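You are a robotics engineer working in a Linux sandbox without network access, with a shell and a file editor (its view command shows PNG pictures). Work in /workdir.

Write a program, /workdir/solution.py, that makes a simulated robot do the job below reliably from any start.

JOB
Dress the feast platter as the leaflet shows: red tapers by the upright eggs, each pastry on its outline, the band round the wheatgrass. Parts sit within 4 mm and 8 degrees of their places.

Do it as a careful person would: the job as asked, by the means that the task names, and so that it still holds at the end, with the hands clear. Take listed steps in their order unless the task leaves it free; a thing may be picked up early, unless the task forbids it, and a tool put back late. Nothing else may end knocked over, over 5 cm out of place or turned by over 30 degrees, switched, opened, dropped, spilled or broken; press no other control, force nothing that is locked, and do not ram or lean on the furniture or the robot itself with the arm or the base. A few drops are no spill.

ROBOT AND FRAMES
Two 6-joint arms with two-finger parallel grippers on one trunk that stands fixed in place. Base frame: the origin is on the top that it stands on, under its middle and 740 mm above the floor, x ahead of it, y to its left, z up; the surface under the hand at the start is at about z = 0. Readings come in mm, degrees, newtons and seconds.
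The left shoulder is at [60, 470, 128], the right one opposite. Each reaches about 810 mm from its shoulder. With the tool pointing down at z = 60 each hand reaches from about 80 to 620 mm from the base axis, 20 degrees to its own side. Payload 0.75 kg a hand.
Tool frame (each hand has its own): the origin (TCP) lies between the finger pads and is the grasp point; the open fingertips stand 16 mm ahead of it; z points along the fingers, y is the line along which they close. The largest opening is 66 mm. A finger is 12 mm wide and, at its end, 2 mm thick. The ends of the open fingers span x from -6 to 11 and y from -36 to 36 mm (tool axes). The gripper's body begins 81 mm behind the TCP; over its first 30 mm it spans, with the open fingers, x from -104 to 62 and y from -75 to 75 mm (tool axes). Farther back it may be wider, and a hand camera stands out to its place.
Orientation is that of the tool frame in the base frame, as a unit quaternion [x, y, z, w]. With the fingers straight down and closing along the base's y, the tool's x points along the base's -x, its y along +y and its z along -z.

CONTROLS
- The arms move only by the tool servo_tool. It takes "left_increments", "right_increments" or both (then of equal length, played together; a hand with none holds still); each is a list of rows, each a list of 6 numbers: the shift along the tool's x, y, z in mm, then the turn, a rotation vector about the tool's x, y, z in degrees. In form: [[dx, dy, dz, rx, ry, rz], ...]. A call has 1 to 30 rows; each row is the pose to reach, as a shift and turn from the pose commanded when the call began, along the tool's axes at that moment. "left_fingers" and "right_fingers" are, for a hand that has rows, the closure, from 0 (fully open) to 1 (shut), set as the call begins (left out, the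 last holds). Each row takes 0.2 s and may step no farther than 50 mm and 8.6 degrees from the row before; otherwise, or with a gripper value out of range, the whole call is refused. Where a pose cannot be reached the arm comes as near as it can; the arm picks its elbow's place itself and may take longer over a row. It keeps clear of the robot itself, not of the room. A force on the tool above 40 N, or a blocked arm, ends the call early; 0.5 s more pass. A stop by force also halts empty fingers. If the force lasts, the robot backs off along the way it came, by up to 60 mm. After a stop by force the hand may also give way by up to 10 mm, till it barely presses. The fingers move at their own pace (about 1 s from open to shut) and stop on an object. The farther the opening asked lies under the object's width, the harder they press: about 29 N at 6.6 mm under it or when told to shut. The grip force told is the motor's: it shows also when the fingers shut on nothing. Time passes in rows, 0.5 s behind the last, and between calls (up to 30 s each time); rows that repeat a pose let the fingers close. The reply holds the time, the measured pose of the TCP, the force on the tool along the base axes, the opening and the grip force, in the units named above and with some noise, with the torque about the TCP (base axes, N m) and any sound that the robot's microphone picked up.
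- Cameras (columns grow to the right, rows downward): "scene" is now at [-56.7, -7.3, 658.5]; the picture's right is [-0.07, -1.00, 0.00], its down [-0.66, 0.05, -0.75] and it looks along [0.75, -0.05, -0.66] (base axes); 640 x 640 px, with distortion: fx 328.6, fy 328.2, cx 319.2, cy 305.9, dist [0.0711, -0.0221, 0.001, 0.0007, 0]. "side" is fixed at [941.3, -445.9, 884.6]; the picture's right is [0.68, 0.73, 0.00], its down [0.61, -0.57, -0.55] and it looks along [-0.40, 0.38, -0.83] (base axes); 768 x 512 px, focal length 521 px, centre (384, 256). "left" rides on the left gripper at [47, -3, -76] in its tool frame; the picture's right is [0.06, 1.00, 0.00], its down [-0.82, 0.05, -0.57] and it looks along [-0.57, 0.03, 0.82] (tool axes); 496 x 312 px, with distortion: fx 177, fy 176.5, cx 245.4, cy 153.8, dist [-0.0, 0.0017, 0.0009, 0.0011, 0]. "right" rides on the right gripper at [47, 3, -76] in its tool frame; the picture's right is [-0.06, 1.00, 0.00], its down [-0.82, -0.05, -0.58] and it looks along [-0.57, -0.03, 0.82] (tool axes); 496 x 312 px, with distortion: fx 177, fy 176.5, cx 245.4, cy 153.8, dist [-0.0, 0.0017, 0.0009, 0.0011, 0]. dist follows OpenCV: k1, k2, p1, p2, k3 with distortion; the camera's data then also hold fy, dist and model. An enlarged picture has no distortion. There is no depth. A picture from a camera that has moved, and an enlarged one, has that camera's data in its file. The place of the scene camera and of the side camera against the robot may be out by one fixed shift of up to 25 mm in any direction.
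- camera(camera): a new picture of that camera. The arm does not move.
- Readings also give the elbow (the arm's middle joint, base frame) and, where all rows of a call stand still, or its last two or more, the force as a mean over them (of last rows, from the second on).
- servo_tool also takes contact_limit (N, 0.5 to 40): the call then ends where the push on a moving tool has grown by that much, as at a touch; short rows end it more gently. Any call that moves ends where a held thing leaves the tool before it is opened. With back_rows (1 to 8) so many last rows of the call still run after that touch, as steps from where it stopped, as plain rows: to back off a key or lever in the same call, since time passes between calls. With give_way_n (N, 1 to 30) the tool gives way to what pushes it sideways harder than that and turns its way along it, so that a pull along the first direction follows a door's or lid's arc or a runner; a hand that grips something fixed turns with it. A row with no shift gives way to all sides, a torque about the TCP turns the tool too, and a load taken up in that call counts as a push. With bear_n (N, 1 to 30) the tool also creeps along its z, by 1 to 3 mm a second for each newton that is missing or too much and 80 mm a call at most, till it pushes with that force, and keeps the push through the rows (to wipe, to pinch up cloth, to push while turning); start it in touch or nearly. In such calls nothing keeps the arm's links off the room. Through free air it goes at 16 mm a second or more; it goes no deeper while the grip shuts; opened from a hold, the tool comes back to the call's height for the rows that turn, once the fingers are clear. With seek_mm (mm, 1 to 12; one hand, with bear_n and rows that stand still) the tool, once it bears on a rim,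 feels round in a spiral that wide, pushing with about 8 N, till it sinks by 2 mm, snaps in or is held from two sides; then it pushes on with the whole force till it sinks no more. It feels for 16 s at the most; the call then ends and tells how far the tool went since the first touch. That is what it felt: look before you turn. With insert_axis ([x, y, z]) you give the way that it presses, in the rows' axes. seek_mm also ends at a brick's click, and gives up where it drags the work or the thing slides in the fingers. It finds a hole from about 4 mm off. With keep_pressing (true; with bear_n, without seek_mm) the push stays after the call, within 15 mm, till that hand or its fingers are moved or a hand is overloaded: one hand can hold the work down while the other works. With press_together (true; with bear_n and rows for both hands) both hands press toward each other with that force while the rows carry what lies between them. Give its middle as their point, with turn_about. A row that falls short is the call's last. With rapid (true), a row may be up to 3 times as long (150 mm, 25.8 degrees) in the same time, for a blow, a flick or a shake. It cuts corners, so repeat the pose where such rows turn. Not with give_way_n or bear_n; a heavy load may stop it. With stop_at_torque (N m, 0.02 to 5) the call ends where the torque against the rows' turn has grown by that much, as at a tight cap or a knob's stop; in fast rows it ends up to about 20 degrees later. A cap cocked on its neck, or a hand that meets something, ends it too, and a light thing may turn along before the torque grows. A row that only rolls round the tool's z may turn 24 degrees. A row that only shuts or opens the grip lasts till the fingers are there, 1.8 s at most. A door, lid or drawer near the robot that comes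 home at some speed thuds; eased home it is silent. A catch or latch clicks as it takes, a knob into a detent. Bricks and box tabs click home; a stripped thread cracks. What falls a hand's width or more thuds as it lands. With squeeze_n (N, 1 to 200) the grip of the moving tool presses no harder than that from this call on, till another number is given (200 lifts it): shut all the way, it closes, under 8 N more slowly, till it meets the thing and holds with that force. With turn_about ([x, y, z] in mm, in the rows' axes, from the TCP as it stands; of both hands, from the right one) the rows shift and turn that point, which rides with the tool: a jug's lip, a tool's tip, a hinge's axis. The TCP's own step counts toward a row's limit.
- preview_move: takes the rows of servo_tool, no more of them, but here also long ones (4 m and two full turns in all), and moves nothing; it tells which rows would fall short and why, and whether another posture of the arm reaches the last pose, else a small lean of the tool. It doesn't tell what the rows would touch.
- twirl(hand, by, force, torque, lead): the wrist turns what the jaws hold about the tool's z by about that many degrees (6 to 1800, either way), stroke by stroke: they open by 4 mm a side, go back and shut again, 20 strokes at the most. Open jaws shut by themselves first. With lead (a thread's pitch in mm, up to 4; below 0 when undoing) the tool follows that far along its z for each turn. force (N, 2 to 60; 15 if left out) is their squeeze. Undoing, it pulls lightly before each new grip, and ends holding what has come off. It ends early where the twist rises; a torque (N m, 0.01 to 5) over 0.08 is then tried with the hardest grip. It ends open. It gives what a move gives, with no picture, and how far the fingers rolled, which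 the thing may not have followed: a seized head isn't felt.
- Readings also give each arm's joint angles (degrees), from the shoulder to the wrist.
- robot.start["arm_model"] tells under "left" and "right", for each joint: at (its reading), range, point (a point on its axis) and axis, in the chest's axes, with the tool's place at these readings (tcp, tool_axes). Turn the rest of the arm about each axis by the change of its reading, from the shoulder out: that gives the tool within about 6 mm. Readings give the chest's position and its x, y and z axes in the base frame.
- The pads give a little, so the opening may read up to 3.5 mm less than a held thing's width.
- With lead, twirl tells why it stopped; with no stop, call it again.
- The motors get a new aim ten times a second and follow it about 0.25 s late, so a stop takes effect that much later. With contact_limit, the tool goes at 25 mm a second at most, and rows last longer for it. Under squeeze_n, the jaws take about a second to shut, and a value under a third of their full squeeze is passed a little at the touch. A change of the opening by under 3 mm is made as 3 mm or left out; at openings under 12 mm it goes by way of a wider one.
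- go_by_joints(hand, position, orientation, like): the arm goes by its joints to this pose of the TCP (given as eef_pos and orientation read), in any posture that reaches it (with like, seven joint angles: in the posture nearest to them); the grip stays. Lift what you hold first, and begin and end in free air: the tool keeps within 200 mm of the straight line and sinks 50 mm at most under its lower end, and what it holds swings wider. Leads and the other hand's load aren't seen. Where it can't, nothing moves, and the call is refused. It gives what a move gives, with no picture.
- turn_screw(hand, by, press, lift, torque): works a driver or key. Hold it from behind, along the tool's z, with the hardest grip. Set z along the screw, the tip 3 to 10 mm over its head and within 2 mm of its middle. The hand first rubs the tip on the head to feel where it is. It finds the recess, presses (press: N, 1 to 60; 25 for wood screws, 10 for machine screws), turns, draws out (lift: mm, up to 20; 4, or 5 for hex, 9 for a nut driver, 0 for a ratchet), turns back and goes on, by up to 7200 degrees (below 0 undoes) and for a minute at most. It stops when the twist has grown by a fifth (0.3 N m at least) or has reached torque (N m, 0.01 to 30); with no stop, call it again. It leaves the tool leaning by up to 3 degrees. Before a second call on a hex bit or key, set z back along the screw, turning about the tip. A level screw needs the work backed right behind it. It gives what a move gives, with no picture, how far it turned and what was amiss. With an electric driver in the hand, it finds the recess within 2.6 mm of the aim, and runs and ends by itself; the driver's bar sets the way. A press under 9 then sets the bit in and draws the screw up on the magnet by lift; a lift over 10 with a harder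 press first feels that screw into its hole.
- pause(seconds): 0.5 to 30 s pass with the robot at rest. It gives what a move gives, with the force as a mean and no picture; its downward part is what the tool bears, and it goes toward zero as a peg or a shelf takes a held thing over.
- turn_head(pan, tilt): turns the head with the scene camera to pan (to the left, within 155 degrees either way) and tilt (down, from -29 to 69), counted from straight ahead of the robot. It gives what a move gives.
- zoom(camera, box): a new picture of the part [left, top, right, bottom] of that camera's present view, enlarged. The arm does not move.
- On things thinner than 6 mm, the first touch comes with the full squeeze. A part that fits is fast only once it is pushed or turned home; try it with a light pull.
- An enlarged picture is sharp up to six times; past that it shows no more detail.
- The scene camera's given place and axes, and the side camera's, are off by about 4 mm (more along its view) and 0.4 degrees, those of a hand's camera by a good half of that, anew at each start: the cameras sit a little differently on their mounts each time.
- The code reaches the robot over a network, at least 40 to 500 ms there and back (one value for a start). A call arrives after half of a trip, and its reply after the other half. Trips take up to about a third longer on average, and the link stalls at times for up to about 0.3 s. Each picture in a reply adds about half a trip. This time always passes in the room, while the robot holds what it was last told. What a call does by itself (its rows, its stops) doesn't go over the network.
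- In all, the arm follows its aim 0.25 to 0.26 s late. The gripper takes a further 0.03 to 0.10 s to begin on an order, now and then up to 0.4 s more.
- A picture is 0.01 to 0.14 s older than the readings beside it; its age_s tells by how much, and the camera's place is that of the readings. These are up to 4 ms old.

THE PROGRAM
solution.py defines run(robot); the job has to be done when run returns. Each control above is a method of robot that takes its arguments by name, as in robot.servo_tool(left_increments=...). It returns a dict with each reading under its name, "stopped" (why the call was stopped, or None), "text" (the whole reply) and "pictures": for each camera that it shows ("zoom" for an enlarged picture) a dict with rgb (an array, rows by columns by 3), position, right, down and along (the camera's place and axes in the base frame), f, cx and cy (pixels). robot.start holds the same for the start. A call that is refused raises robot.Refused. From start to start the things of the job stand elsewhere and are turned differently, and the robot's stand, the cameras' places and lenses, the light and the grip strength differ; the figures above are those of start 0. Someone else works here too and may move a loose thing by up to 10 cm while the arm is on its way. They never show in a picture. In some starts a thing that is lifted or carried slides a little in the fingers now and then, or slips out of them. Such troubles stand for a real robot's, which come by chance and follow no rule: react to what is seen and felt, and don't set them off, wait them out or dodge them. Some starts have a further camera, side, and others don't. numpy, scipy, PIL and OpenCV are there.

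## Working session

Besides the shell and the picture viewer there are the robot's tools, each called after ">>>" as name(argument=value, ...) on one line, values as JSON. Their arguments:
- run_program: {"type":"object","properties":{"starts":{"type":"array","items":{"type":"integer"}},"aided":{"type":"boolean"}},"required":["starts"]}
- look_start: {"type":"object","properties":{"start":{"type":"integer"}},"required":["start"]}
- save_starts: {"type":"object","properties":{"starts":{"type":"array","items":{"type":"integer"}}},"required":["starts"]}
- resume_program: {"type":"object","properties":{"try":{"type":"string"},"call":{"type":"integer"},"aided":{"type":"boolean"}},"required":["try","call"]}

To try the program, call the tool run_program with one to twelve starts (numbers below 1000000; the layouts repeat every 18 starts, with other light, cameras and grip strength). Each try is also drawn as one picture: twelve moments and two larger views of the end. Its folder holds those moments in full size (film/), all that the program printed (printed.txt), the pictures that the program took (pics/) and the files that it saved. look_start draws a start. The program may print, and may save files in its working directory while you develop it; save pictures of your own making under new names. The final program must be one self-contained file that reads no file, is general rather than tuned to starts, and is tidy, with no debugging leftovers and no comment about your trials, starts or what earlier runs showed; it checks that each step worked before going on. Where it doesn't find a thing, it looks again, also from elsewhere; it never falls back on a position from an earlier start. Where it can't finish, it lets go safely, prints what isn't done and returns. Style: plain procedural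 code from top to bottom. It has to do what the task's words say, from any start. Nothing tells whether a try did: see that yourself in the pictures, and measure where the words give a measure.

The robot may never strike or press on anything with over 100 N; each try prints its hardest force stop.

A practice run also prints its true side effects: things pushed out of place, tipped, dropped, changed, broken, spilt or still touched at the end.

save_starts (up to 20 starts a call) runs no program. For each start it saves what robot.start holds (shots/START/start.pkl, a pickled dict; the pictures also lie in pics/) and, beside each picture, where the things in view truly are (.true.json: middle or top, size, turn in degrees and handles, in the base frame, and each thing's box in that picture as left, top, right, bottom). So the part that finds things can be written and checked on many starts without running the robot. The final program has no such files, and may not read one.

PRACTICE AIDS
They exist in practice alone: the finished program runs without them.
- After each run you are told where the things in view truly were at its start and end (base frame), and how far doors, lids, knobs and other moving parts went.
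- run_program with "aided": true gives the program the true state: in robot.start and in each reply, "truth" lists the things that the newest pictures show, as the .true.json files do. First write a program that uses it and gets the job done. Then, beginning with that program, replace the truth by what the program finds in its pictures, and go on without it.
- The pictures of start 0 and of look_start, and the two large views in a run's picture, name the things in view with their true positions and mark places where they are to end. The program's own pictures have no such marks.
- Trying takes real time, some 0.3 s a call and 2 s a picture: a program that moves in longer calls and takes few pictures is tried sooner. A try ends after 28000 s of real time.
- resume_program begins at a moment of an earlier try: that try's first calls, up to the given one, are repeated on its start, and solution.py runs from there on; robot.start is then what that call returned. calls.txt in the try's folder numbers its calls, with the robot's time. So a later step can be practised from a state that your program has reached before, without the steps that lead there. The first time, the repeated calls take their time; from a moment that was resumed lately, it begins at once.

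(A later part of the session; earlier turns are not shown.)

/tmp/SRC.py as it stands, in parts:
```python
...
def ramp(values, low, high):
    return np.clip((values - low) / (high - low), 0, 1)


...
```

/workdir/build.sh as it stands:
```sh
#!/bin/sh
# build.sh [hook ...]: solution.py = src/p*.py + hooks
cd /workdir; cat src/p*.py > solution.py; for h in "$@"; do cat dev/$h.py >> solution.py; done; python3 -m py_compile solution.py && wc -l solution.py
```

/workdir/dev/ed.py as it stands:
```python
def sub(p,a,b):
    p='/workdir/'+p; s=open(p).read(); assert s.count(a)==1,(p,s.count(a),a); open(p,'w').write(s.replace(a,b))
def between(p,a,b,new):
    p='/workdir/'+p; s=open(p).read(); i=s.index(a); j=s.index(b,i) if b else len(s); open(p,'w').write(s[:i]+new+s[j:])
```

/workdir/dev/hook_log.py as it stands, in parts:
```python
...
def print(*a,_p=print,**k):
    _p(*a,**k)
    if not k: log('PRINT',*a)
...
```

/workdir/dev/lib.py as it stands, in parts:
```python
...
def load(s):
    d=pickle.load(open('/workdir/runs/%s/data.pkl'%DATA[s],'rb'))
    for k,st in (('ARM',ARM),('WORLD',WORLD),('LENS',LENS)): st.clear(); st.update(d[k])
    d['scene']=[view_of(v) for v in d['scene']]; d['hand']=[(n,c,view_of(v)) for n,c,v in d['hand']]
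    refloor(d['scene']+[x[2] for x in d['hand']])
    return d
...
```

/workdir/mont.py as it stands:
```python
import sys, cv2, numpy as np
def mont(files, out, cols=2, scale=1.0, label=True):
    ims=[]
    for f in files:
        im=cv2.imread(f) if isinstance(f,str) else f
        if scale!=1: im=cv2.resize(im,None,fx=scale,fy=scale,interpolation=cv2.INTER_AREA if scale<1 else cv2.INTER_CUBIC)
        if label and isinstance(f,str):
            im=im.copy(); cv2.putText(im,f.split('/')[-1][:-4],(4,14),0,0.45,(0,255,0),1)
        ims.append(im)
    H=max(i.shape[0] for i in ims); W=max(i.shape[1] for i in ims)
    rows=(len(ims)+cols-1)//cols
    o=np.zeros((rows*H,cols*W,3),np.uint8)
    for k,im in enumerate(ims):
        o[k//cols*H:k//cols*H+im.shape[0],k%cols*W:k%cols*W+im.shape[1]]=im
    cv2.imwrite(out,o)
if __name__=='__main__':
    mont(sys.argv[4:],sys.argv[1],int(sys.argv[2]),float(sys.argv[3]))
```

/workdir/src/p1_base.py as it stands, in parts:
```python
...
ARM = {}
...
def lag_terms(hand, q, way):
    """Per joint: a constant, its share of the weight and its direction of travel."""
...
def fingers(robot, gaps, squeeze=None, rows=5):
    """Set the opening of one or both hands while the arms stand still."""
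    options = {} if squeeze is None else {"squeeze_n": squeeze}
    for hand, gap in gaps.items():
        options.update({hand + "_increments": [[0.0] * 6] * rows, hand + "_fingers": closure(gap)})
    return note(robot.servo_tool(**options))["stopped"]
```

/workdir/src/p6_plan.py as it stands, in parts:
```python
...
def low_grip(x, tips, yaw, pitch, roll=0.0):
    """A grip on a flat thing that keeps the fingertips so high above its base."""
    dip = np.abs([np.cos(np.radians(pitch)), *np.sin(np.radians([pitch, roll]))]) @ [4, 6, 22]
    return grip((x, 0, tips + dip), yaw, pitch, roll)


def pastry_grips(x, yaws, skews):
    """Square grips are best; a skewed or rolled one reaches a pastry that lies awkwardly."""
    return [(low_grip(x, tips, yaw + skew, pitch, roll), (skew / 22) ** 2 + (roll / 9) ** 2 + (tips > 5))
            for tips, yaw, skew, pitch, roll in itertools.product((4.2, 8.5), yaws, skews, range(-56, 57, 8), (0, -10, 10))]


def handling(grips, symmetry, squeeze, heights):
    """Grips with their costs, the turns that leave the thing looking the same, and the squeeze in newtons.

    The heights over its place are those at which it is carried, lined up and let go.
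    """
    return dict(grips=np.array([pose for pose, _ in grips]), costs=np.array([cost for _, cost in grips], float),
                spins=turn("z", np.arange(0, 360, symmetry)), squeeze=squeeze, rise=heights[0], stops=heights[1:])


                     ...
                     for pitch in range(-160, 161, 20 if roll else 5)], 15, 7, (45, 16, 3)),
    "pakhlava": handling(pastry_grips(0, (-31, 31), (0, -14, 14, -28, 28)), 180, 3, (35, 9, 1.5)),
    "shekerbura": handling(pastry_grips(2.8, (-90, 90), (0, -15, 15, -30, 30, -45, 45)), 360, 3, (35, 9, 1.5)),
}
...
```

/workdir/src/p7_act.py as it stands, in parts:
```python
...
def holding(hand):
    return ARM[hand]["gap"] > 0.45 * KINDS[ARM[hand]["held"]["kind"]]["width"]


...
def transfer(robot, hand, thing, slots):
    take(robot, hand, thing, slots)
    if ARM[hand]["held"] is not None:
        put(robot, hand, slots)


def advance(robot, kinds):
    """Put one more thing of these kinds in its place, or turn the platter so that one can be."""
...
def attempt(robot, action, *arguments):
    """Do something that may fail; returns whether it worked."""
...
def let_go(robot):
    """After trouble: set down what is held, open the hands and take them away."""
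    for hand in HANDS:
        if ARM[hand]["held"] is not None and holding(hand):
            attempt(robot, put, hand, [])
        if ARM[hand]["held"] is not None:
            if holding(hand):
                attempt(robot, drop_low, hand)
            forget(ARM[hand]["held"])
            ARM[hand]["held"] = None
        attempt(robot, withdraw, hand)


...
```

```bash
cd /workdir && for d in 014_start0 014_start1 015_start3; do ls -l --time-style=full-iso -tr runs/$d | awk '{print $7,$9}' | sed -n '2p;$p'; done; awk '$1+0>=800' runs/015_start3/log.txt | cut -c1-330 | tail -75
```

```text
00:00:00.000000000 film.png
07:53:14.435086256 film
00:00:00.000000000 film.png
07:57:51.711074411 film
00:00:00.000000000 film.png
08:38:15.874970848 film
 800/295 1650s survey missing {} | pot 0.4/0 red 0.6/1 red 0.4/1 red 0.8/1 yel 0.9/0 yel 0.7/1 yel 0.8/1 ban 0.3/0 egg 0.3/1 egg 0.6/6 egg 0.3/1 pak 1.5/1 pak 1.2/1 pak 0.5/0 pak 1.1/1 pak 1.8/2 pak 1.1/2 she 1.4/0 she 0.4/1
 800/295 1650s ADVANCE ('shekerbura',)
 800/295 1650s  plan shekerbura [701.5 225.6   0.1] ('lean 40 40 open 66 66 final 0', [[2.5, 1.4, 1.6, 2.5], [0.5, 0.5, 0.0, 0.0]])
 802/296 1661s  inspect True change [-0.4 -1.5  0.8 -0.2 -0.6  0.3] 
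 802/296 1661s  plan shekerbura [700.1 225.    0.9] ('lean 40 40 open 66 66 final 0', [[2.0, 1.4, 1.6, 2.5], [0.5, 0.5, 0.0, 0.0]])
 805/296 1666s   settle [ 0.3 -0.5  0.2] n 1 F [ 1.5 -0.3 -0.8]
 809/296 1672s   settle [-0.2  0.1  0.4] n 3 F [-9.2  6.4 -1.3]
 810/296 1676s   fingers {'left': (0.0, 35.1, 3.6)}
 813/298 1678s   held   l0.81/0.9 s0.00/0.0 gap 35.1 moved [ 0.1 -0.4  0.1] [-0.2 -0.3  0.7] 
 813/298 1678s  plan shekerbura [697.3 221.6  26.2] ('lean 39 40 open None 66 final 0', [[0.0, 1.4, 1.6, 3.0], [0.0, 0.0, 0.0, 0.0]])
 813/298 1678s   route 31 rows top 72
 818/301 1688s   held   l0.77/0.9 s0.40/0.8 gap 35.1 moved [ 0.1 -0.3 -0.6] [ 0.1  0.1 -0.7] 
 821/301 1694s   settle [-0.7 -0.3 -0.3] n 2 F [-5.7  1.5 -0.7]
 822/302 1694s   held   l0.76/0.9 gap 35.1 moved [0. 0. 0.] [-0.  0.  0.] 
 822/302 1694s   lower 9 True [-0.7 -0.3 -0.3] 1.2 deg
 824/302 1698s   settle [-0.6 -0.4 -0.7] n 1 F [-5.7 -0.4  0.8]
 825/303 1698s   held   l0.78/0.9 gap 35.1 moved [0. 0. 0.] [-0.  0.  0.] 
 825/303 1698s   lower 1.5 True [-0.6 -0.4 -0.7] 0.7 deg
 826/303 1700s   fingers {'left': (66.0, 65.9, 0.2)}
 830/305 1708s survey missing {} | pot 0.4/0 red 0.6/1 red 0.4/1 red 0.8/1 yel 0.9/0 yel 0.7/1 yel 0.8/1 ban 0.3/0 egg 0.3/1 egg 0.6/6 egg 0.3/1 pak 1.5/1 pak 1.2/1 pak 0.5/0 pak 1.1/1 pak 1.8/2 pak 1.1/2 she 1.4/0 she 0.4/1
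 830/305 1708s ADVANCE ('shekerbura',)
 830/305 1708s  plan shekerbura [436.7 328.4  10.3] ('lean 40 40 open 55 49 final 1', [[2.4, 2.5], [0.0, 0.0]])
 832/306 1718s  inspect True change [-0.6  0.7  0.2  0.2  1.2 -0.7] 
 832/306 1718s  plan shekerbura [437.4 327.8  10.5] ('lean 40 40 open 55 49 final 1', [[1.6, 2.5], [0.0, 0.0]])
 834/306 1722s   settle [-1.1  0.6 -1.6] n 0 F [-0.1 -1.3  3.8]
 836/306 1725s   settle [-0.3  0.3 -0.8] n 1 F [-2.4  2.2  0.9]
 837/306 1729s   fingers {'left': (0.0, 34.6, 3.7)}
 840/308 1731s   held   l0.60/1.0 s0.69/0.4 gap 34.6 moved [-0.2  0.5  0.7] [-0.3  1.3  0.2] 
 840/308 1731s  plan shekerbura [435.7 328.5  44.3] ('lean 40 41 open None 44 final 1', [[0.0, 4.0], [0.0, 0.0]])
 840/308 1731s   route 38 rows top 74
 845/311 1742s   held   l0.67/1.0 s0.70/0.2 gap 34.6 moved [-0.3  0.4 -0.1] [-0.5  1.1 -0.7] 
 849/311 1750s   settle [ 0.1  0.5 -0.2] n 3 F [-5.5  3.1 -0.1]
 850/312 1750s   held   l0.65/1.0 gap 34.6 moved [-0.  0.  0.] [-0.  0. -0.] 
 850/312 1750s   lower 9 True [ 0.1  0.5 -0.2] 0.8 deg
 852/312 1753s   settle [ 0.   0.3 -0.6] n 1 F [ 9.  -5.6  1. ]
 853/313 1753s   held   l0.65/0.9 gap 34.6 moved [-0.  0. -0.] [ 0. -0.  0.] 
 853/313 1753s   lower 1.5 True [ 0.   0.3 -0.6] 0.4 deg
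 854/313 1756s   fingers {'left': (44.0, 44.6, 0.0)}
 857/314 1764s survey missing {} | pot 0.4/0 red 0.6/1 red 0.4/1 red 0.8/1 yel 0.9/0 yel 0.7/1 yel 0.8/1 ban 0.3/0 egg 0.3/1 egg 0.6/6 egg 0.3/1 pak 1.5/1 pak 1.2/1 pak 0.5/0 pak 1.1/1 pak 1.8/2 pak 1.1/2 she 0.3/0 she 1.4/0 she 0.4/1
 862/315 1782s   settle [-0.5  0.3 -1. ] n 1 F [-4.1  5.4  0. ]
 863/315 1783s   settle [-0.6 -0.9 -1.1] n 1 F [5.9 1.4 0.8]
 864/315 1786s   fingers {'left': (0.0, 6.8, 16.8), 'right': (0.0, 8.1, 15.5)}
 866/315 1793s   fingers {'left': (16.0, 16.5, 0.1), 'right': (16.0, 15.7, 0.0)}
 868/316 1794s   platter moved [-0.5 -0.9  0.4]
 868/316 1794s  stroke -52 got -49.9 centre [-0.5 -3. ] [(131, 28), (283, 28)]
 873/317 1809s   settle [ 0.   0.8 -1. ] n 1 F [-4.6  4.9 -1.3]
 874/317 1810s   settle [ 0.  -0.2 -0.2] n 1 F [-12.3  -3.    0.3]
 875/317 1813s   fingers {'left': (0.0, 7.0, 16.9), 'right': (0.0, 7.0, 15.2)}
 877/317 1820s   fingers {'left': (16.0, 16.5, 0.1), 'right': (16.0, 15.4, 0.1)}
 879/318 1822s   platter moved [ 0.7 -0.1  0.3]
 879/318 1822s  stroke -53 got -50.9 centre [-0.3  0.9] [(129, 28), (289, 28)]
 883/319 1836s   settle [-0.2 -0.4 -0.7] n 0 F [-5.2  6.8  2. ]
 888/319 1842s   settle [-0.5 -0.4 -1.5] n 5 F [-1.6  0.6 -2.7]
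 889/319 1845s   fingers {'left': (0.0, 5.9, 18.8), 'right': (0.0, 6.2, 18.0)}
 890/319 1851s STOPPED stopped in row 23 (right hand): the held thing left the tool; the commanded pose is now the measured one
 891/319 1853s   fingers {'left': (16.0, 15.9, 0.1), 'right': (16.0, 15.9, 0.0)}
 893/320 1855s   platter moved [1.9 1.7 0.5]
 893/320 1855s PRINT Trouble: turning the platter was stopped: stopped in row 23 (right hand): the held thing left the tool; the commanded pose is now the measured one
 894/320 1858s   fingers {'left': (25.9, 25.9, 0.1)}
 897/320 1867s   fingers {'right': (25.9, 25.9, 0.2)}
 900/321 1872s survey missing {} | pot 0.4/0 red 0.6/1 red 0.4/1 red 0.8/1 yel 0.9/0 yel 0.7/1 yel 0.8/1 ban 0.3/0 egg 0.4/3 egg 0.6/6 egg 0.4/1 pak 1.5/1 pak 1.2/1 pak 1.4/1 pak 1.7/2 pak 1.8/2 pak 1.4/1 she 0.3/0 she 1.4/0 she 0.4/1
 900/321 1872s PRINT The platter is dressed.
 900/321 1872s END wall 2070 {'servo_tool': 1641, 'go_by_joints': 10, 'zoom': 314}
```

```bash
cd /workdir && head -c 1500 runs/015_start3/calls.txt; tail -20 runs/015_start3/calls.txt | cut -c1-200; du -sh runs/015_start3 runs; df -h /workdir | tail -1
```

```text
1 4.3 s servo_tool
2 8.6 s servo_tool
3 9.7 s go_by_joints
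4 10.8 s go_by_joints
5 11.2 s zoom
6 11.8 s zoom
7 12.3 s zoom
8 12.9 s zoom
9 13.4 s zoom
10 14.1 s zoom
11 14.7 s zoom
12 15.3 s zoom
13 16.4 s zoom
14 19.0 s zoom
15 20.3 s zoom
16 26.9 s servo_tool
17 27.2 s zoom
18 31.9 s servo_tool
19 32.3 s zoom
20 35.0 s servo_tool
21 35.4 s zoom
22 41.7 s servo_tool
23 42.1 s zoom
24 46.5 s servo_tool
25 46.9 s zoom
26 51.1 s servo_tool
27 51.5 s zoom
28 56.9 s servo_tool
29 57.2 s zoom
30 61.0 s servo_tool
31 61.4 s zoom
32 65.2 s servo_tool
33 65.6 s zoom
34 72.9 s servo_tool
35 74.8 s servo_tool
36 75.2 s zoom
37 75.9 s zoom
38 76.4 s zoom
39 77.0 s zoom
40 77.6 s zoom
41 78.2 s zoom
42 83.2 s servo_tool
43 83.5 s zoom
44 88.5 s servo_tool
45 88.9 s zoom
46 91.7 s servo_tool
47 92.1 s zoom
48 98.5 s servo_tool
49 98.9 s zoom
50 103.3 s servo_tool
51 103.7 s zoom
52 107.9 s servo_tool
53 108.3 s zoom
54 113.6 s servo_tool
55 114.0 s zoom
56 117.8 s servo_tool
57 118.1 s zoom
58 122.0 s servo_tool
59 122.3 s zoom
60 129.6 s servo_tool
61 131.6 s servo_tool
62 131.9 s zoom
63 132.6 s zoom
64 133.2 s zoom
65 140.6 s servo_tool
66 141.0 s zoom
67 143.7 s servo_tool
68 146.0 s servo_tool
69 147.9 s servo_tool
70 151.0 s servo_tool
71 154.4 s servo_tool
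72 154.8 s zoom
73 160.4 s servo_tool
74 160.8 s zoom
75 161.4 s zoom
76 164.9 s servo_tool
77 166.2 s servo_tool
78 167.6 s servo_tool
79 168.8 s servo_tool
80 169.2 s zoom
81 170.9 s servo_tool
82 171.3 s zoom
83 173.6 s servo_881 1832.7 s servo_tool
882 1833.1 s zoom
883 1835.5 s servo_tool
884 1836.8 s servo_tool
885 1838.1 s servo_tool
886 1839.4 s servo_tool
887 1840.8 s servo_tool
888 1842.1 s servo_tool
889 1844.9 s servo_tool
890 1851.3 s servo_tool
891 1853.4 s servo_tool
892 1855.0 s servo_tool
893 1855.4 s zoom
894 1857.8 s servo_tool
895 1863.9 s servo_tool
896 1864.9 s go_by_joints
897 1867.0 s servo_tool
898 1871.3 s servo_tool
899 1872.4 s go_by_joints
900 1872.8 s zoom
308M	runs/015_start3
2.1G	runs
/dev/vda        252G  3.9G   78G   5% /
```

```bash
cd /workdir && awk '$1+0<=245' runs/015_start3/log.txt | cut -c1-190 | grep -v -E "route|fingers" 
```

```text
   7/  3   11s platter [536.  -44.9] off [14.  -3.9  0. ]
  15/ 11   11s survey missing {} | 
  36/ 21   75s calibrated left [-1.4  0.1 -0.1  4.9  1.5 -2.3]
  41/ 26   75s survey missing {} | 
  62/ 36  132s calibrated right [ 0.5  0.4  0.1 -2.   0.7  1.6]
  64/ 38  132s survey missing {} | 
  64/ 38  132s ADVANCE ('pot',)
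  64/ 38  132s  plan pot [ 559.3 -394.2   10. ] ('lean 20 20 open 66 66 final 1', [[1.4, 2.1], [0.0, 0.0]])
  66/ 39  141s  inspect True change [-0.6  0.4  0.3  0.8  0.6 -6.9]  err [ 0.1 -0.6 -4.2] tilt 1/0
  66/ 39  141s  plan pot [ 558.7 -393.8   10.3] ('lean 21 20 open 66 66 final 1', [[0.9, 2.1], [0.0, 0.0]])
  68/ 39  146s   settle [-0.4 -0.2 -1.1] n 0 F [ 1.9 -0.3  3.9]
  69/ 39  148s   settle [-0.1  0.6 -0. ] n 0 F [ 0.4 -0.3  3.1]
  72/ 40  154s   held   s0.32/0.9 s0.38/0.9 s0.38/0.9 gap 55.9 moved [-0.3 -0.4  0.7] [ 0.1  0.2 -0.2]  err [ 0.5 -0.  -4.4] tilt 1/1
  72/ 40  154s  plan pot [ 559.  -394.8   98.1] ('lean 21 20 open None 66 final 1', [[0.0, 2.6], [0.0, 0.0]])
  75/ 42  160s   held   s0.42/0.3 gap 55.9 moved [-0.2 -0.  -0. ] [ 0.2 -0.9 -0.2]  err [-0.   0.2 -4.7] tilt 1/1
  79/ 42  169s   settle [-0.7  0.2 -0. ] n 3 F [5.4 4.7 0.1]
  80/ 43  169s   held   s0.48/0.3 gap 55.9 moved [-0. -0. -0.] [0. 0. 0.]  err [ 0.2 -0.6 -4.5] tilt 0/2
  80/ 43  169s   lower 12 True [-0.7  0.2 -0. ] 0.3 deg
  81/ 43  171s   settle [-0.3  0.9  1.3] n 0 F [0.8 0.1 3.3]
  82/ 44  171s   held   s0.33/0.2 gap 55.9 moved [ 0. -0. -0.] [-0. -0.  0.]  err [-0.2 -0.2 -4.7] tilt 0/2
  82/ 44  171s   lower 3.5 True [-0.3  0.9  1.3] 0.2 deg
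  87/ 46  184s survey missing {} | pot 0.4/0
  87/ 46  184s ADVANCE ('band',)
  87/ 46  184s  plan band [ 549.5 -307.7   10.2] ('lean 20 20 open 66.0 66.0 final 1', [[1.3, 1.2], [0.0, 0.0]])
  89/ 47  189s  inspect True change [-0.2  0.   0.4 -0.  -1.   6.5]  err [-1.   0.2  0.1] tilt 1/0
  89/ 47  189s  plan band [ 549.3 -307.7   10.6] ('lean 19 20 open 66.0 66.0 final 1', [[1.1, 1.5], [0.0, 0.0]])
  91/ 47  196s   settle [-0.1  0.2  0.9] n 0 F [1.5 0.6 3.3]
  92/ 47  198s   settle [-0.2  0.3  1.3] n 0 F [2.7 0.2 3.1]
  96/ 49  204s   held   r0.67/1.0 s0.55/0.6 gap 55.9 moved [-0.2  0.3  0.5] [ 0.3 -0.3  0.2]  err [-0.2  0.  -0. ] tilt 2/0
  96/ 49  204s  plan band [ 550.1 -308.9   91.5] ('lean 19 21 open None 66.0 final 1', [[0.0, 3.4], [0.0, 0.0]])
 100/ 52  210s   held   r0.69/0.9 s0.60/0.4 gap 55.9 moved [-0.4 -0.3 -0.2] [ 0.1  0.5 -0.1]  err [ 1.1  0.3 -0.8] tilt 1/2
 103/ 52  216s   settle [ 0.6  0.3 -0.4] n 2 F [-0.8 -1.  -3.1]
 104/ 53  216s   held   r0.68/0.9 gap 55.9 moved [-0.  0.  0.] [ 0.  0. -0.]  err [ 0.5  0.3 -0.9] tilt 0/1
 104/ 53  216s   lower 69 True [ 0.6  0.3 -0.4] 0.0 deg
 105/ 53  220s   settle [-0.   0.3 -1.5] n 0 F [2.9 1.8 2.5]
 106/ 54  220s   held   r0.00/0.0 gap 56.7 moved [-0. -0.  0.] [-0. -0.  0.]  err [ 0.9  0.3 -0.5] tilt 0/1
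 106/ 54  220s   lower 2.5 True [-0.   0.3 -1.5] 0.1 deg
 112/ 57  232s survey missing {} | pot 0.4/0 ban 0.3/0
 112/ 57  232s ADVANCE ('red taper', 'yellow taper')
 112/ 57  232s  plan yellow taper [ 472.5 -287.    10. ] ('lean 0 0 open 31 31 final 1', [[0.3, 0.4], [0.0, 0.0]])
 114/ 58  239s  inspect True change [ 0.2 -0.7  0.   0.  -0.5 -7.7]  err [-0.8 -0.5 -1.2] tilt 0/0
 114/ 58  239s  plan yellow taper [ 472.6 -287.6   10. ] ('lean 10 10 open 31 31 final 1', [[0.1, 0.3], [0.0, 0.0]])
 116/ 58  244s   settle [-0.3 -0.   0.1] n 0 F [1.7 1.6 2.5]
 117/ 58  246s   settle [-0.7  0.  -0.2] n 0 F [0.1 0.4 2.9]
 121/ 60  252s   held   r0.67/0.9 s0.74/0.9 gap 11.1 moved [0.  0.2 0.1] [-0.8 -1.4 -0.3]  err [-0.1  0.5 -1.1] tilt 2/1
 121/ 60  252s  plan yellow taper [ 474.4 -287.4   68.1] ('lean 10 11 open None 31 final 1', [[0.0, 0.9], [0.0, 0.0]])
 125/ 63  257s   held   r0.78/0.8 s0.94/0.2 gap 11.1 moved [ 0.2 -0.  -0.3] [-0.   0.1 -0.1]  err [ 1.   0.3 -0.6] tilt 0/1
 127/ 63  263s   settle [-0.4 -0.2 -0.2] n 1 F [0.1 1.6 0.9]
 128/ 64  263s   held   r0.76/0.8 gap 11.1 moved [-0.  0.  0.] [ 0. -0.  0.]  err [ 0.6  0.7 -0.5] tilt 0/1
 128/ 64  263s   lower 22 True [-0.4 -0.2 -0.2] 0.0 deg
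 129/ 64  265s   settle [ 0.3 -0.2  0.4] n 0 F [1.5 1.  2.8]
 130/ 65  265s   held   r0.76/0.8 gap 11.1 moved [ 0. -0. -0.] [-0.  0.  0.]  err [ 0.3  0.7 -0.8] tilt 0/2
 130/ 65  265s   lower 4 True [ 0.3 -0.2  0.4] 0.2 deg
 136/ 68  276s survey missing {} | pot 0.4/0 yel 0.7/1 ban 0.3/0
 136/ 68  276s ADVANCE ('red taper', 'yellow taper')
 136/ 68  276s  plan red taper [ 472.8 -362.2   10. ] ('lean 10 10 open 31 31 final 1', [[0.4, 0.3], [0.0, 0.0]])
 138/ 69  282s  inspect True change [-0.4 -0.3  0.1 -0.3 -0.5 -6.3]  err [-0.1  0.5 -1.2] tilt 1/0
 138/ 69  282s  plan red taper [ 472.4 -362.5   10.1] ('lean 9 10 open 31 31 final 1', [[0.1, 0.3], [0.0, 0.0]])
 140/ 69  288s   settle [-1.1 -0.2 -0.8] n 0 F [1.5 0.  3.4]
 141/ 69  289s   settle [-0.3 -0.1 -0. ] n 0 F [ 0.3 -0.1  3.2]
 145/ 71  296s   held   r0.49/0.9 s0.69/0.9 r0.57/1.0 r0.56/1.0 s0.67/0.8 gap 11.1 moved [-0.1 -0.1 -0.4] [-0.4 -0.8 -0.3]  err [-0.7  0.4 -1. ] tilt 1/0
 145/ 71  296s  plan red taper [ 474.4 -362.7   68.2] ('lean 10 11 open None 31 final 1', [[0.0, 1.2], [0.0, 0.0]])
 150/ 74  309s   held   r0.52/0.4 s0.98/0.2 gap 11.1 moved [ 0.4  0.  -0.1] [ 0.1  0.4 -0. ]  err [ 0.9  0.1 -1.1] tilt 0/1
 151/ 74  313s   settle [ 0.1  0.1 -0.1] n 0 F [1.1 1.6 2.7]
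 152/ 75  313s   held   r0.18/0.2 gap 11.1 moved [ 0. -0. -0.] [-0.  0.  0.]  err [ 0.1  0.6 -1.3] tilt 0/1
 152/ 75  313s   lower 22 True [ 0.1  0.1 -0.1] 0.1 deg
 153/ 75  316s   settle [ 0.2 -0.1  0.1] n 0 F [1.1 1.3 2.5]
 154/ 76  316s   held   r0.20/0.3 r0.31/0.3 r0.27/0.3 gap 11.1 moved [0. 0. 0.] [0. 0. 0.]  err [ 0.2  0.4 -1.1] tilt 0/1
 154/ 76  316s   lower 4 True [ 0.2 -0.1  0.1] 0.0 deg
 161/ 79  330s survey missing {} | pot 0.4/0 red 0.2/0 yel 0.7/1 ban 0.3/0
 161/ 79  330s ADVANCE ('red taper', 'yellow taper')
 161/ 79  330s  plan red taper [ 418.9 -436.6   10. ] ('lean 20 20 open 31 31 final 1', [[0.6, 0.7], [0.0, 0.0]])
 163/ 80  336s  inspect True change [-0.5 -0.1  0.1  0.  -0.2  1.1]  err [-0.8  0.2 -1.2] tilt 0/0
 163/ 80  336s  plan red taper [ 418.4 -436.7   10.1] ('lean 20 20 open 31 31 final 1', [[0.4, 0.7], [0.0, 0.0]])
 165/ 80  341s   settle [ 0.4 -0.1 -1. ] n 0 F [1.2 0.1 3.2]
 166/ 80  343s   settle [-0.2 -0.4 -1.2] n 0 F [ 0.8 -0.1  4. ]
 170/ 82  349s   held   r0.50/1.0 s0.63/0.8 r0.58/1.0 r0.53/1.0 s0.58/0.8 gap 11.3 moved [ 0.1 -0.3 -0.6] [ 0.3 -2.1  0.3]  err [-1.1 -0.3 -0.2] tilt 3/1
 170/ 82  349s  plan red taper [ 422.  -437.9   72.1] ('lean 20 22 open None 31 final 1', [[0.0, 1.4], [0.0, 0.0]])
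 174/ 85  355s   held   r0.38/0.8 s0.84/0.5 r0.32/0.9 r0.45/0.6 s0.41/0.5 gap 11.3 moved [0.9 0.1 0.1] [-0.6  1.1 -0.5]  err [-0.8  0.9 -0.6] tilt 2/2
 179/ 85  365s   settle [-0.6 -0.3  0.5] n 4 F [-10.2  -5.7  -2.8]
 180/ 86  365s   held   r0.35/0.7 r0.41/0.7 r0.45/0.8 gap 11.3 moved [-0. -0.  0.] [-0. -0. -0.]  err [ 0.6  1.1 -0.7] tilt 0/1
 180/ 86  365s   lower 22 True [-0.6 -0.3  0.5] 0.2 deg
 181/ 86  367s   settle [-0.8 -0.8 -0.5] n 0 F [2.5 1.9 2.4]
 182/ 87  367s   held SLID  r0.21/0.7 r0.51/0.8 r0.54/0.7 gap 11.1 moved [0. 0. 0.] [0. 0. 0.]  err [ 0.3  1.7 -0.8] tilt 0/4
 182/ 87  367s   lower 4 False [-0.8 -0.8 -0.5] 0.1 deg
 182/ 87  367s  plan red taper [ 567.3 -102.2    8.5] ('lean 21 21 open None 31 final 1', [[0.0, 0.9], [0.0, 0.0]])
 186/ 90  370s   held SLID  r0.28/0.8 s0.66/0.2 r0.50/0.9 r0.55/0.8 s0.97/0.2 gap 11.1 moved [-0.3 -0.4 -1. ] [-0.8  4.1 -1. ]  err [-0.2  0.9  0.6] tilt 4/5
 189/ 90  377s   settle [-0.6 -0.4  0.5] n 2 F [-10.5  -6.4  -2.3]
 190/ 91  377s   held   r0.47/0.8 r0.55/0.7 r0.53/0.8 gap 11.1 moved [ 0.  0. -0.] [-0. -0. -0.]  err [-0.5 -0.   0.2] tilt 0/1
 190/ 91  377s   lower 22 True [-0.6 -0.4  0.5] 0.2 deg
 192/ 91  381s   settle [-0.  -0.1  0.8] n 1 F [-4.8 -2.9  0.6]
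 193/ 92  381s   held   r0.21/0.8 r0.42/0.9 r0.17/0.7 gap 11.1 moved [-0. -0.  0.] [-0. -0.  0.]  err [0.  0.6 0.5] tilt 0/3
 193/ 92  381s   lower 4 True [-0.  -0.1  0.8] 0.2 deg
 199/ 95  392s survey missing {} | pot 0.4/0 red 0.2/0 red 1.2/2 yel 0.7/1 ban 0.3/0
 199/ 95  392s ADVANCE ('red taper', 'yellow taper')
 199/ 95  392s  plan yellow taper [ 419.  -361.3   10. ] ('lean 30 30 open 31 31 final 1', [[1.0, 1.0], [0.5, 0.5]])
 201/ 96  398s  inspect True change [ 0.1 -0.7  0.  -0.3 -0.4  3.7]  err [-0.2  0.1 -1.2] tilt 1/0
 201/ 96  398s  plan yellow taper [ 419.1 -362.    10. ] ('lean 29 30 open 31 31 final 1', [[0.8, 1.0], [0.5, 0.5]])
 203/ 96  402s   settle [ 0.5 -0.2 -0.9] n 0 F [1.2 0.3 3.8]
 204/ 96  404s   settle [ 0.2  0.1 -0.7] n 0 F [2.2 0.1 3.2]
 208/ 98  410s   held   r0.57/1.0 s0.84/1.0 gap 11.1 moved [ 0.1  0.2 -0.2] [0.2 0.3 0.1]  err [-0.3  0.2 -1.4] tilt 0/0
 208/ 98  410s  plan yellow taper [ 419.8 -360.8   71.9] ('lean 30 30 open None 25 final 1', [[0.0, 2.2], [0.0, 0.0]])
 213/101  425s   held   r0.85/0.7 s0.94/0.2 gap 11.1 moved [ 0.5 -0.2 -0.1] [-0.2  0.3 -0.3]  err [ 0.7 -0.3 -0.9] tilt 0/0
 220/101  437s   settle [-0.6 -1.4  0.6] n 6 F [-5.5 -5.4 -2.6]
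 221/102  437s   held   r0.82/0.7 gap 11.1 moved [ 0. -0. -0.] [-0.  0. -0.]  err [ 0.2  0.4 -0.6] tilt 0/0
 221/102  437s   lower 22 False [-0.6 -1.4  0.6] 0.3 deg
 221/102  437s  plan yellow taper [503.2  10.2  27.6] ('lean 29 30 open None 25 final 1', [[0.0, 1.4], [0.0, 0.0]])
 225/105  440s   held   r0.76/0.8 s0.93/0.2 gap 11.1 moved [ 0.2 -0.  -0.1] [-0.1  0.2 -0.2]  err [ 0.9  0.  -0.7] tilt 0/0
 230/105  449s   settle [ 0.6 -0.4  0.1] n 4 F [-1.2 -1.5 -0.8]
 231/106  449s   held   r0.80/0.7 gap 11.1 moved [-0. -0. -0.] [ 0. -0. -0.]  err [ 1.2  0.3 -1.1] tilt 0/0
 231/106  449s   lower 22 True [ 0.6 -0.4  0.1] 0.3 deg
 233/106  452s   settle [-0.1 -1.1 -1.5] n 1 F [-6.4 -6.7 -1.8]
 234/107  452s   held   r0.84/0.6 gap 11.1 moved [-0. -0.  0.] [ 0. -0. -0.]  err [ 0.7  0.6 -0.8] tilt 0/1
 234/107  452s   lower 4 True [-0.1 -1.1 -1.5] 0.3 deg
 241/110  467s survey missing {} | pot 0.4/0 red 0.2/0 red 1.2/2 yel 0.9/0 yel 0.7/1 ban 0.3/0
 241/110  467s ADVANCE ('red taper', 'yellow taper')
 241/110  467s  plan red taper [ 420.  -286.6   10. ] ('lean 40 40 open 31 42 final 1', [[1.8, 1.9], [0.5, 0.5]])
 243/111  474s  inspect True change [-0.1  0.3  0.1 -0.  -0.1  6.2]  err [-0.3  0.6 -1.2] tilt 0/0
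 243/111  474s  plan red taper [ 419.8 -286.3   10.1] ('lean 40 40 open 31 42 final 1', [[1.5, 1.9], [0.5, 0.5]])
 245/111  478s   settle [ 1.3  0.3 -1.4] n 0 F [0.6 0.1 4. ]
```

```bash
cd /workdir && cat dev/lib.py | head -60; cat > /tmp/s1.py <<'E'
exec(open('/workdir/dev/lib.py').read())
import pickle
M=pickle.load(open('/workdir/runs/015_start3/moves.pkl','rb'))
np.set_printoptions(precision=2,suppress=True,linewidth=220)
n=0
for calls,h,ins,nr,sb,qb,sa,qa,lag,held in M:
    if ins and (calls in range(175,180) or calls in range(214,221) or calls in range(776,782) or calls in range(884,889)):
        mid=np.sum(lag_terms(h,qb,np.zeros(6))*lag,1)
        print(calls,h[0],'pull0',sb-qb-mid,'pull1',sa-qb-mid,'dq',qa-qb)
print(M[-1][8][:,2],[m[8][:,2] for m in M if m[1]=='left'][-1])
E
python3 /tmp/s1.py
```

```text
import sys,pickle,time,glob,json,os; sys.path[:0]=['/workdir/dev','/workdir']
import numpy as np
SRC=''.join(open(f).read() for f in sorted(glob.glob('/workdir/src/p*.py')))
exec(compile(SRC,'SRC','exec'))
open('/tmp/SRC.py','w').write(SRC)
from base import unpack
from mont import mont
np.set_printoptions(precision=1,suppress=True,linewidth=190)
class R: pass
DATA={0:'006_start0',1:'006_start1',**{s:'009_start%d'%s for s in (3,5,6,7,8,9,11,13,15,17)}}
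def view_of(v):
    v=dict(v); v['image']=cv2.imdecode(v['png'],1).astype(np.float32)*v['gain']
    if 'arms' not in v: v['arms']=[FINGER_FACES@inv(v['tool']@np.diag([1,k,1,1])@shift(y=33)) for k in (1,-1)] if 'tool' in v else []
    return v
def refloor(views=()):
    for k,v in dict(failures=[],doubt=0,home=WORLD['platter']).items(): WORLD.setdefault(k,v)
    D=shift(z=FLOOR-WORLD['platter'][2,3])
    if D[2,3]==0: return
    WORLD['platter']=D@WORLD['platter']; WORLD['scene']=D@WORLD['scene']
    for h in HANDS: ARM[h]['base']=D@ARM[h]['base']
    for t in WORLD.get('things',[]):
        if on_platter(t['pose']): t['pose']=D@t['pose']
    for v in list(views)+[t['view'] for t in WORLD.get('things',[]) if 'view' in t]:
        v['pose']=D@v['pose']; v['arms']=[p@inv(D) for p in v['arms']]
        if 'tool' in v: v['tool']=D@v['tool']
def load(s):
    d=pickle.load(open('/workdir/runs/%s/data.pkl'%DATA[s],'rb'))
    for k,st in (('ARM',ARM),('WORLD',WORLD),('LENS',LENS)): st.clear(); st.update(d[k])
    d['scene']=[view_of(v) for v in d['scene']]; d['hand']=[(n,c,view_of(v)) for n,c,v in d['hand']]
    refloor(d['scene']+[x[2] for x in d['hand']])
    return d
def bgr(v,k=1): 
    im=np.uint8(np.clip(np.nan_to_num(v['image'] if isinstance(v,dict) else v),0,255))[...,::-1].copy()
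    return im if k==1 else cv2.resize(im,None,fx=k,fy=k,interpolation=cv2.INTER_CUBIC)
def dots(im,px,k=1,col=(0,255,0),r=1):
    for p in np.asarray(px).reshape(-1,2):
        if np.all(np.abs(p)<5000): cv2.circle(im,tuple(np.int32((p*k-.5)*16)),int(r*16),col,-1,cv2.LINE_AA,4)
    return im
def show(v,things,centre,half=45,size=300,edges=None):
    c=np.array(centre,float); sc=v['f']/norm(c-v['pose'][:3,3]); k=size/(2*half*sc); p0=project(v,c)-half*sc
    im=cv2.warpAffine(bgr(v),np.array([[k,0,(.5-p0[0])*k-.5],[0,k,(.5-p0[1])*k-.5]]),(size,size),flags=cv2.INTER_CUBIC)
    for t in things:
        for p in KINDS[t['kind']]['parts'] or [part(KINDS[t['kind']]['body'],None,40)]: dots(im,outline(v,t['pose'],p,p['count'])[1]-p0,k,(255,255,0),.9)
    if edges: dots(im,edges['pixels'][edges['strength']>.3]-p0,k,(0,255,0),.7)
    return im
def inview(v,c,m=20):
    p=project(v,np.array(c,float)); return np.all(p>m) and np.all(p<np.array(v['image'].shape[1::-1])-m) and apply(inv(v['pose']),c)[2]>30
def log(*a): pass
def furnish(d):
    global look
    keep=look; seq=iter([d['scene'][4],d['scene'][2],d['scene'][3]]*3); look=lambda *a,**k: next(seq)
    WORLD.update(fixed=[],things=[]); find_furniture(None); look=keep
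    for h in HANDS: ARM[h]['held']=None
NAME={'wheatgrass pot':'pot','red band':'band','feast egg':'egg','saffron pakhlava':'pakhlava','red taper':'red taper','yellow taper':'yellow taper'}
def replay(path):
    """restore the state of a recorded call; look() then serves its views"""
    global look
    r=pickle.load(open(path,'rb')); d=pickle.loads(r['state'])
    ARM.clear(); ARM.update(d['ARM']); WORLD.clear(); WORLD.update(d['WORLD'])
    for t in WORLD['things']:
176 r pull0 [ 0.19  0.88 -0.14  0.04  0.13  0.02] pull1 [ 0.1   0.44 -0.47  0.46  0.26  0.02] dq [-0.02  0.08 -0.43  0.06  0.45  0.2 ]
177 r pull0 [ 0.12  0.37 -0.05  0.41 -0.19 -0.18] pull1 [ 0.06  0.18 -0.05  0.67 -0.33 -0.34] dq [ 0.03 -0.11  0.21  0.53 -0.53 -0.24]
178 r pull0 [ 0.03  0.29 -0.26  0.14  0.19 -0.1 ] pull1 [ 0.01  0.14 -0.17 -0.23  0.34  0.11] dq [-0.01 -0.03 -0.03 -0.13  0.37  0.18]
179 r pull0 [ 0.02  0.18 -0.14 -0.09 -0.02 -0.06] pull1 [ 0.01  0.09 -0.03 -0.05 -0.28 -0.18] dq [-0.    0.03 -0.13 -0.01  0.1   0.03]
215 r pull0 [-0.27  0.78  0.71 -0.02 -0.57  0.1 ] pull1 [-0.14  0.39  0.99 -0.3  -0.65  0.33] dq [-0.02 -0.01  0.09  0.05  0.01  0.09]
216 r pull0 [-0.12  0.41  0.9  -0.35 -0.66  0.25] pull1 [-0.06  0.2   0.94 -0.52 -0.68  0.39] dq [-0.   -0.15  0.71 -0.51 -0.55  0.54]
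217 r pull0 [-0.06  0.35  0.23 -0.01 -0.13 -0.15] pull1 [-0.03  0.17 -0.29  0.27 -0.31 -0.4 ] dq [ 0.01  0.11 -0.56  0.09 -0.36 -0.34]
218 r pull0 [-0.04  0.07  0.27  0.18  0.04 -0.06] pull1 [-0.02  0.04  0.47  0.28  0.37 -0.01] dq [-0.05  0.01  0.02  0.39  0.18 -0.17]
219 r pull0 [ 0.03  0.03  0.46 -0.11  0.18  0.17] pull1 [ 0.01  0.01  0.62 -0.21  0.32  0.23] dq [ 0.04  0.03  0.22 -0.11  0.75 -0.03]
220 r pull0 [-0.02 -0.02  0.4  -0.1  -0.43  0.25] pull1 [-0.01 -0.01 -0.27 -0.19 -0.71  0.4 ] dq [-0.   -0.02 -0.25 -0.18  0.04  0.49]
777 l pull0 [-0.15  0.69  0.58  0.26 -0.2   0.01] pull1 [-0.08  0.35 -0.36 -0.71  0.29  0.53] dq [ 0.01  0.28 -0.41 -0.62  0.51  0.51]
778 l pull0 [-0.08  0.06  0.05 -0.08 -0.22  0.02] pull1 [-0.04  0.03 -0.48 -0.24  0.3   0.17] dq [ 0.02 -0.13 -0.31  0.05  0.28  0.04]
779 l pull0 [-0.06  0.16 -0.17 -0.29  0.02  0.13] pull1 [-0.03  0.08  0.41 -0.46 -0.3   0.2 ] dq [ 0.01  0.2  -0.53 -0.68  0.26  0.05]
780 l pull0 [-0.05 -0.12  0.94  0.23 -0.56  0.15] pull1 [-0.02 -0.06  1.01  0.56 -0.43  0.23] dq [-0.   -0.09  0.81  0.2  -0.57  0.26]
781 l pull0 [-0.02  0.03  0.2   0.35  0.14 -0.02] pull1 [-0.01  0.01 -0.44  0.53  0.35 -0.21] dq [-0.03 -0.13 -0.47  0.16  0.4  -0.14]
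884 r pull0 [ 0.27  1.28 -0.77  0.07  0.52  0.12] pull1 [ 0.14  0.64 -0.79  0.38 -0.2  -0.22] dq [ 0.06  0.22 -0.14  0.39  0.01 -0.07]
885 r pull0 [ 0.08  0.42 -0.65 -0.01 -0.21 -0.15] pull1 [ 0.04  0.21 -1.04 -0.31  0.29  0.21] dq [-0.01  0.05 -0.27 -0.29  0.11  0.05]
886 r pull0 [ 0.05  0.16 -0.77 -0.02  0.18  0.16] pull1 [ 0.02  0.08 -0.92  0.03  0.37  0.24] dq [ 0.   -0.03  0.05  0.   -0.01 -0.  ]
887 r pull0 [ 0.02  0.11 -0.97  0.03  0.38  0.24] pull1 [ 0.01  0.06 -0.91  0.05  0.42  0.31] dq [0. 0. 0. 0. 0. 0.]
888 r pull0 [ 0.01  0.06 -0.91  0.05  0.42  0.31] pull1 [ 0.01  0.03 -0.91  0.06  0.42  0.38] dq [0. 0. 0. 0. 0. 0.]
[0.17 0.82 0.35 0.2  0.13 0.21] [-0.01  0.78  0.44  0.24  0.23  0.19]
```

```bash
cd /workdir && cat > /tmp/e1.py <<'E'
exec(open('/workdir/dev/ed.py').read())
between('src/p6_plan.py','def pastry_grips','def handling','''def pastry_grips(x, yaws, skews, wall):
    """Square, low grips are best; others reach a pastry that lies awkwardly. Above its wall it slopes away."""
    grips = []
    for tips, roll in itertools.product((4.2, 8.5), (0, -5, 5, -10, 10)):
        beyond = tips + 0.77 * abs(roll) - wall
        grips += [(low_grip(x, tips, yaw + skew, pitch, roll),
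                   (skew / 22) ** 2 + (roll / 9) ** 2 + (tips > 5) + 2 * ramp(beyond, -3, 1))
                  for yaw, skew, pitch in itertools.product(yaws, skews, range(-56, 57, 8)) if beyond < 1]
    return grips


''')
sub('src/p6_plan.py','(0, -14, 14, -28, 28))','(0, -14, 14, -28, 28), 17)')
sub('src/p6_plan.py','(0, -15, 15, -30, 30, -45, 45))','(0, -15, 15, -30, 30, -45, 45), 11.5)')
sub('src/p7_act.py','''        if ARM[hand]["held"] is not None and holding(hand):
            attempt(robot, put, hand, [])
''','''        if ARM[hand]["held"] is not None:
            fingers(robot, {hand: 0})
            if holding(hand):
                attempt(robot, put, hand, [])
''')
E
cat dev/ed.py; python3 /tmp/e1.py; grep -n "def handling" -B3 src/p6_plan.py; ./build.sh hook_log; cat dev/t_plan.py
```

```text
def sub(p,a,b):
    p='/workdir/'+p; s=open(p).read(); assert s.count(a)==1,(p,s.count(a),a); open(p,'w').write(s.replace(a,b))
def between(p,a,b,new):
    p='/workdir/'+p; s=open(p).read(); i=s.index(a); j=s.index(b,i) if b else len(s); open(p,'w').write(s[:i]+new+s[j:])
24-    return grips
25-
26-
27:def handling(grips, symmetry, squeeze, heights):
2041 solution.py
exec(open('/workdir/dev/lib.py').read())
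W=pickle.load(open('dev/worlds18.pkl','rb'))
def setup(s):
    d=pickle.load(open('/workdir/runs/009_start3/data.pkl','rb')) if not ARM else None
    if d: ARM.update(d['ARM']); LENS.update(d['LENS'])
    import copy; WORLD.clear(); WORLD.update(copy.deepcopy(W[s]))
    for h in HANDS: ARM[h]['held']=None; ARM[h]['offsets']=np.zeros(6); ARM[h]['base']=np.eye(4); ARM[h]['q']=joints_for(h,PARK[h])
def lean(T): return angle_between(T[:3,2],[0,0,-1])
if __name__=='__main__':
  for s in map(int,sys.argv[1:]):
    setup(s); print('start',s)
    for kinds in STEPS:
        h=KINDS[kinds[0]]['hand']
        for n in range(20):
            sl=open_slots(kinds)
            if not sl: break
            balls=obstacles(); t0=time.time()
            es=[ease(h,k,WORLD['platter']@x,balls) for k,x in sl]
            if min(es)>4:
                k,x=sl[0]; a=heading(SHOULDER[h]-WORLD['platter'][:3,3])-heading((WORLD['platter']@x)[:3,3]-WORLD['platter'][:3,3])
                move_platter(WORLD['platter']@turn('z',a)); print('  turn',np.round(es,1)); continue
            kind=sl[np.argmin(es)][0]; goals=[WORLD['platter']@x for (k,x),e in zip(sl,es) if k==kind and e<=4]
            T=[t for t in WORLD['things'] if t['kind']==kind and not in_place(t)]
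            if not T: break
            t=min(T,key=lambda t:ease(h,kind,t['pose'],obstacles(t))); t1=time.time()
            p=plan_move(h,t,goals); t2=time.time()
            if p is None: print('  NO PLAN',kind,t['pose'][:3,3]); t['pose']=goals[0]; continue
            if len(p['cost'])>2 or sum(c[0] for c in p['cost'])+p['cost'][0][1]>5 or t2-t0>2: print('  ',kind,'d%.0f'%norm((t['pose'][:3,3]-SHOULDER[h])[:2]),'lean %.0f %.0f'%(lean(p['take']),lean(p['put'])),p['opening'],p['release'],np.array(p['cost']).T.round(1).tolist(),'%.1fs %.1fs'%(t1-t0,t2-t1))
            t['pose']=p['goal']
```

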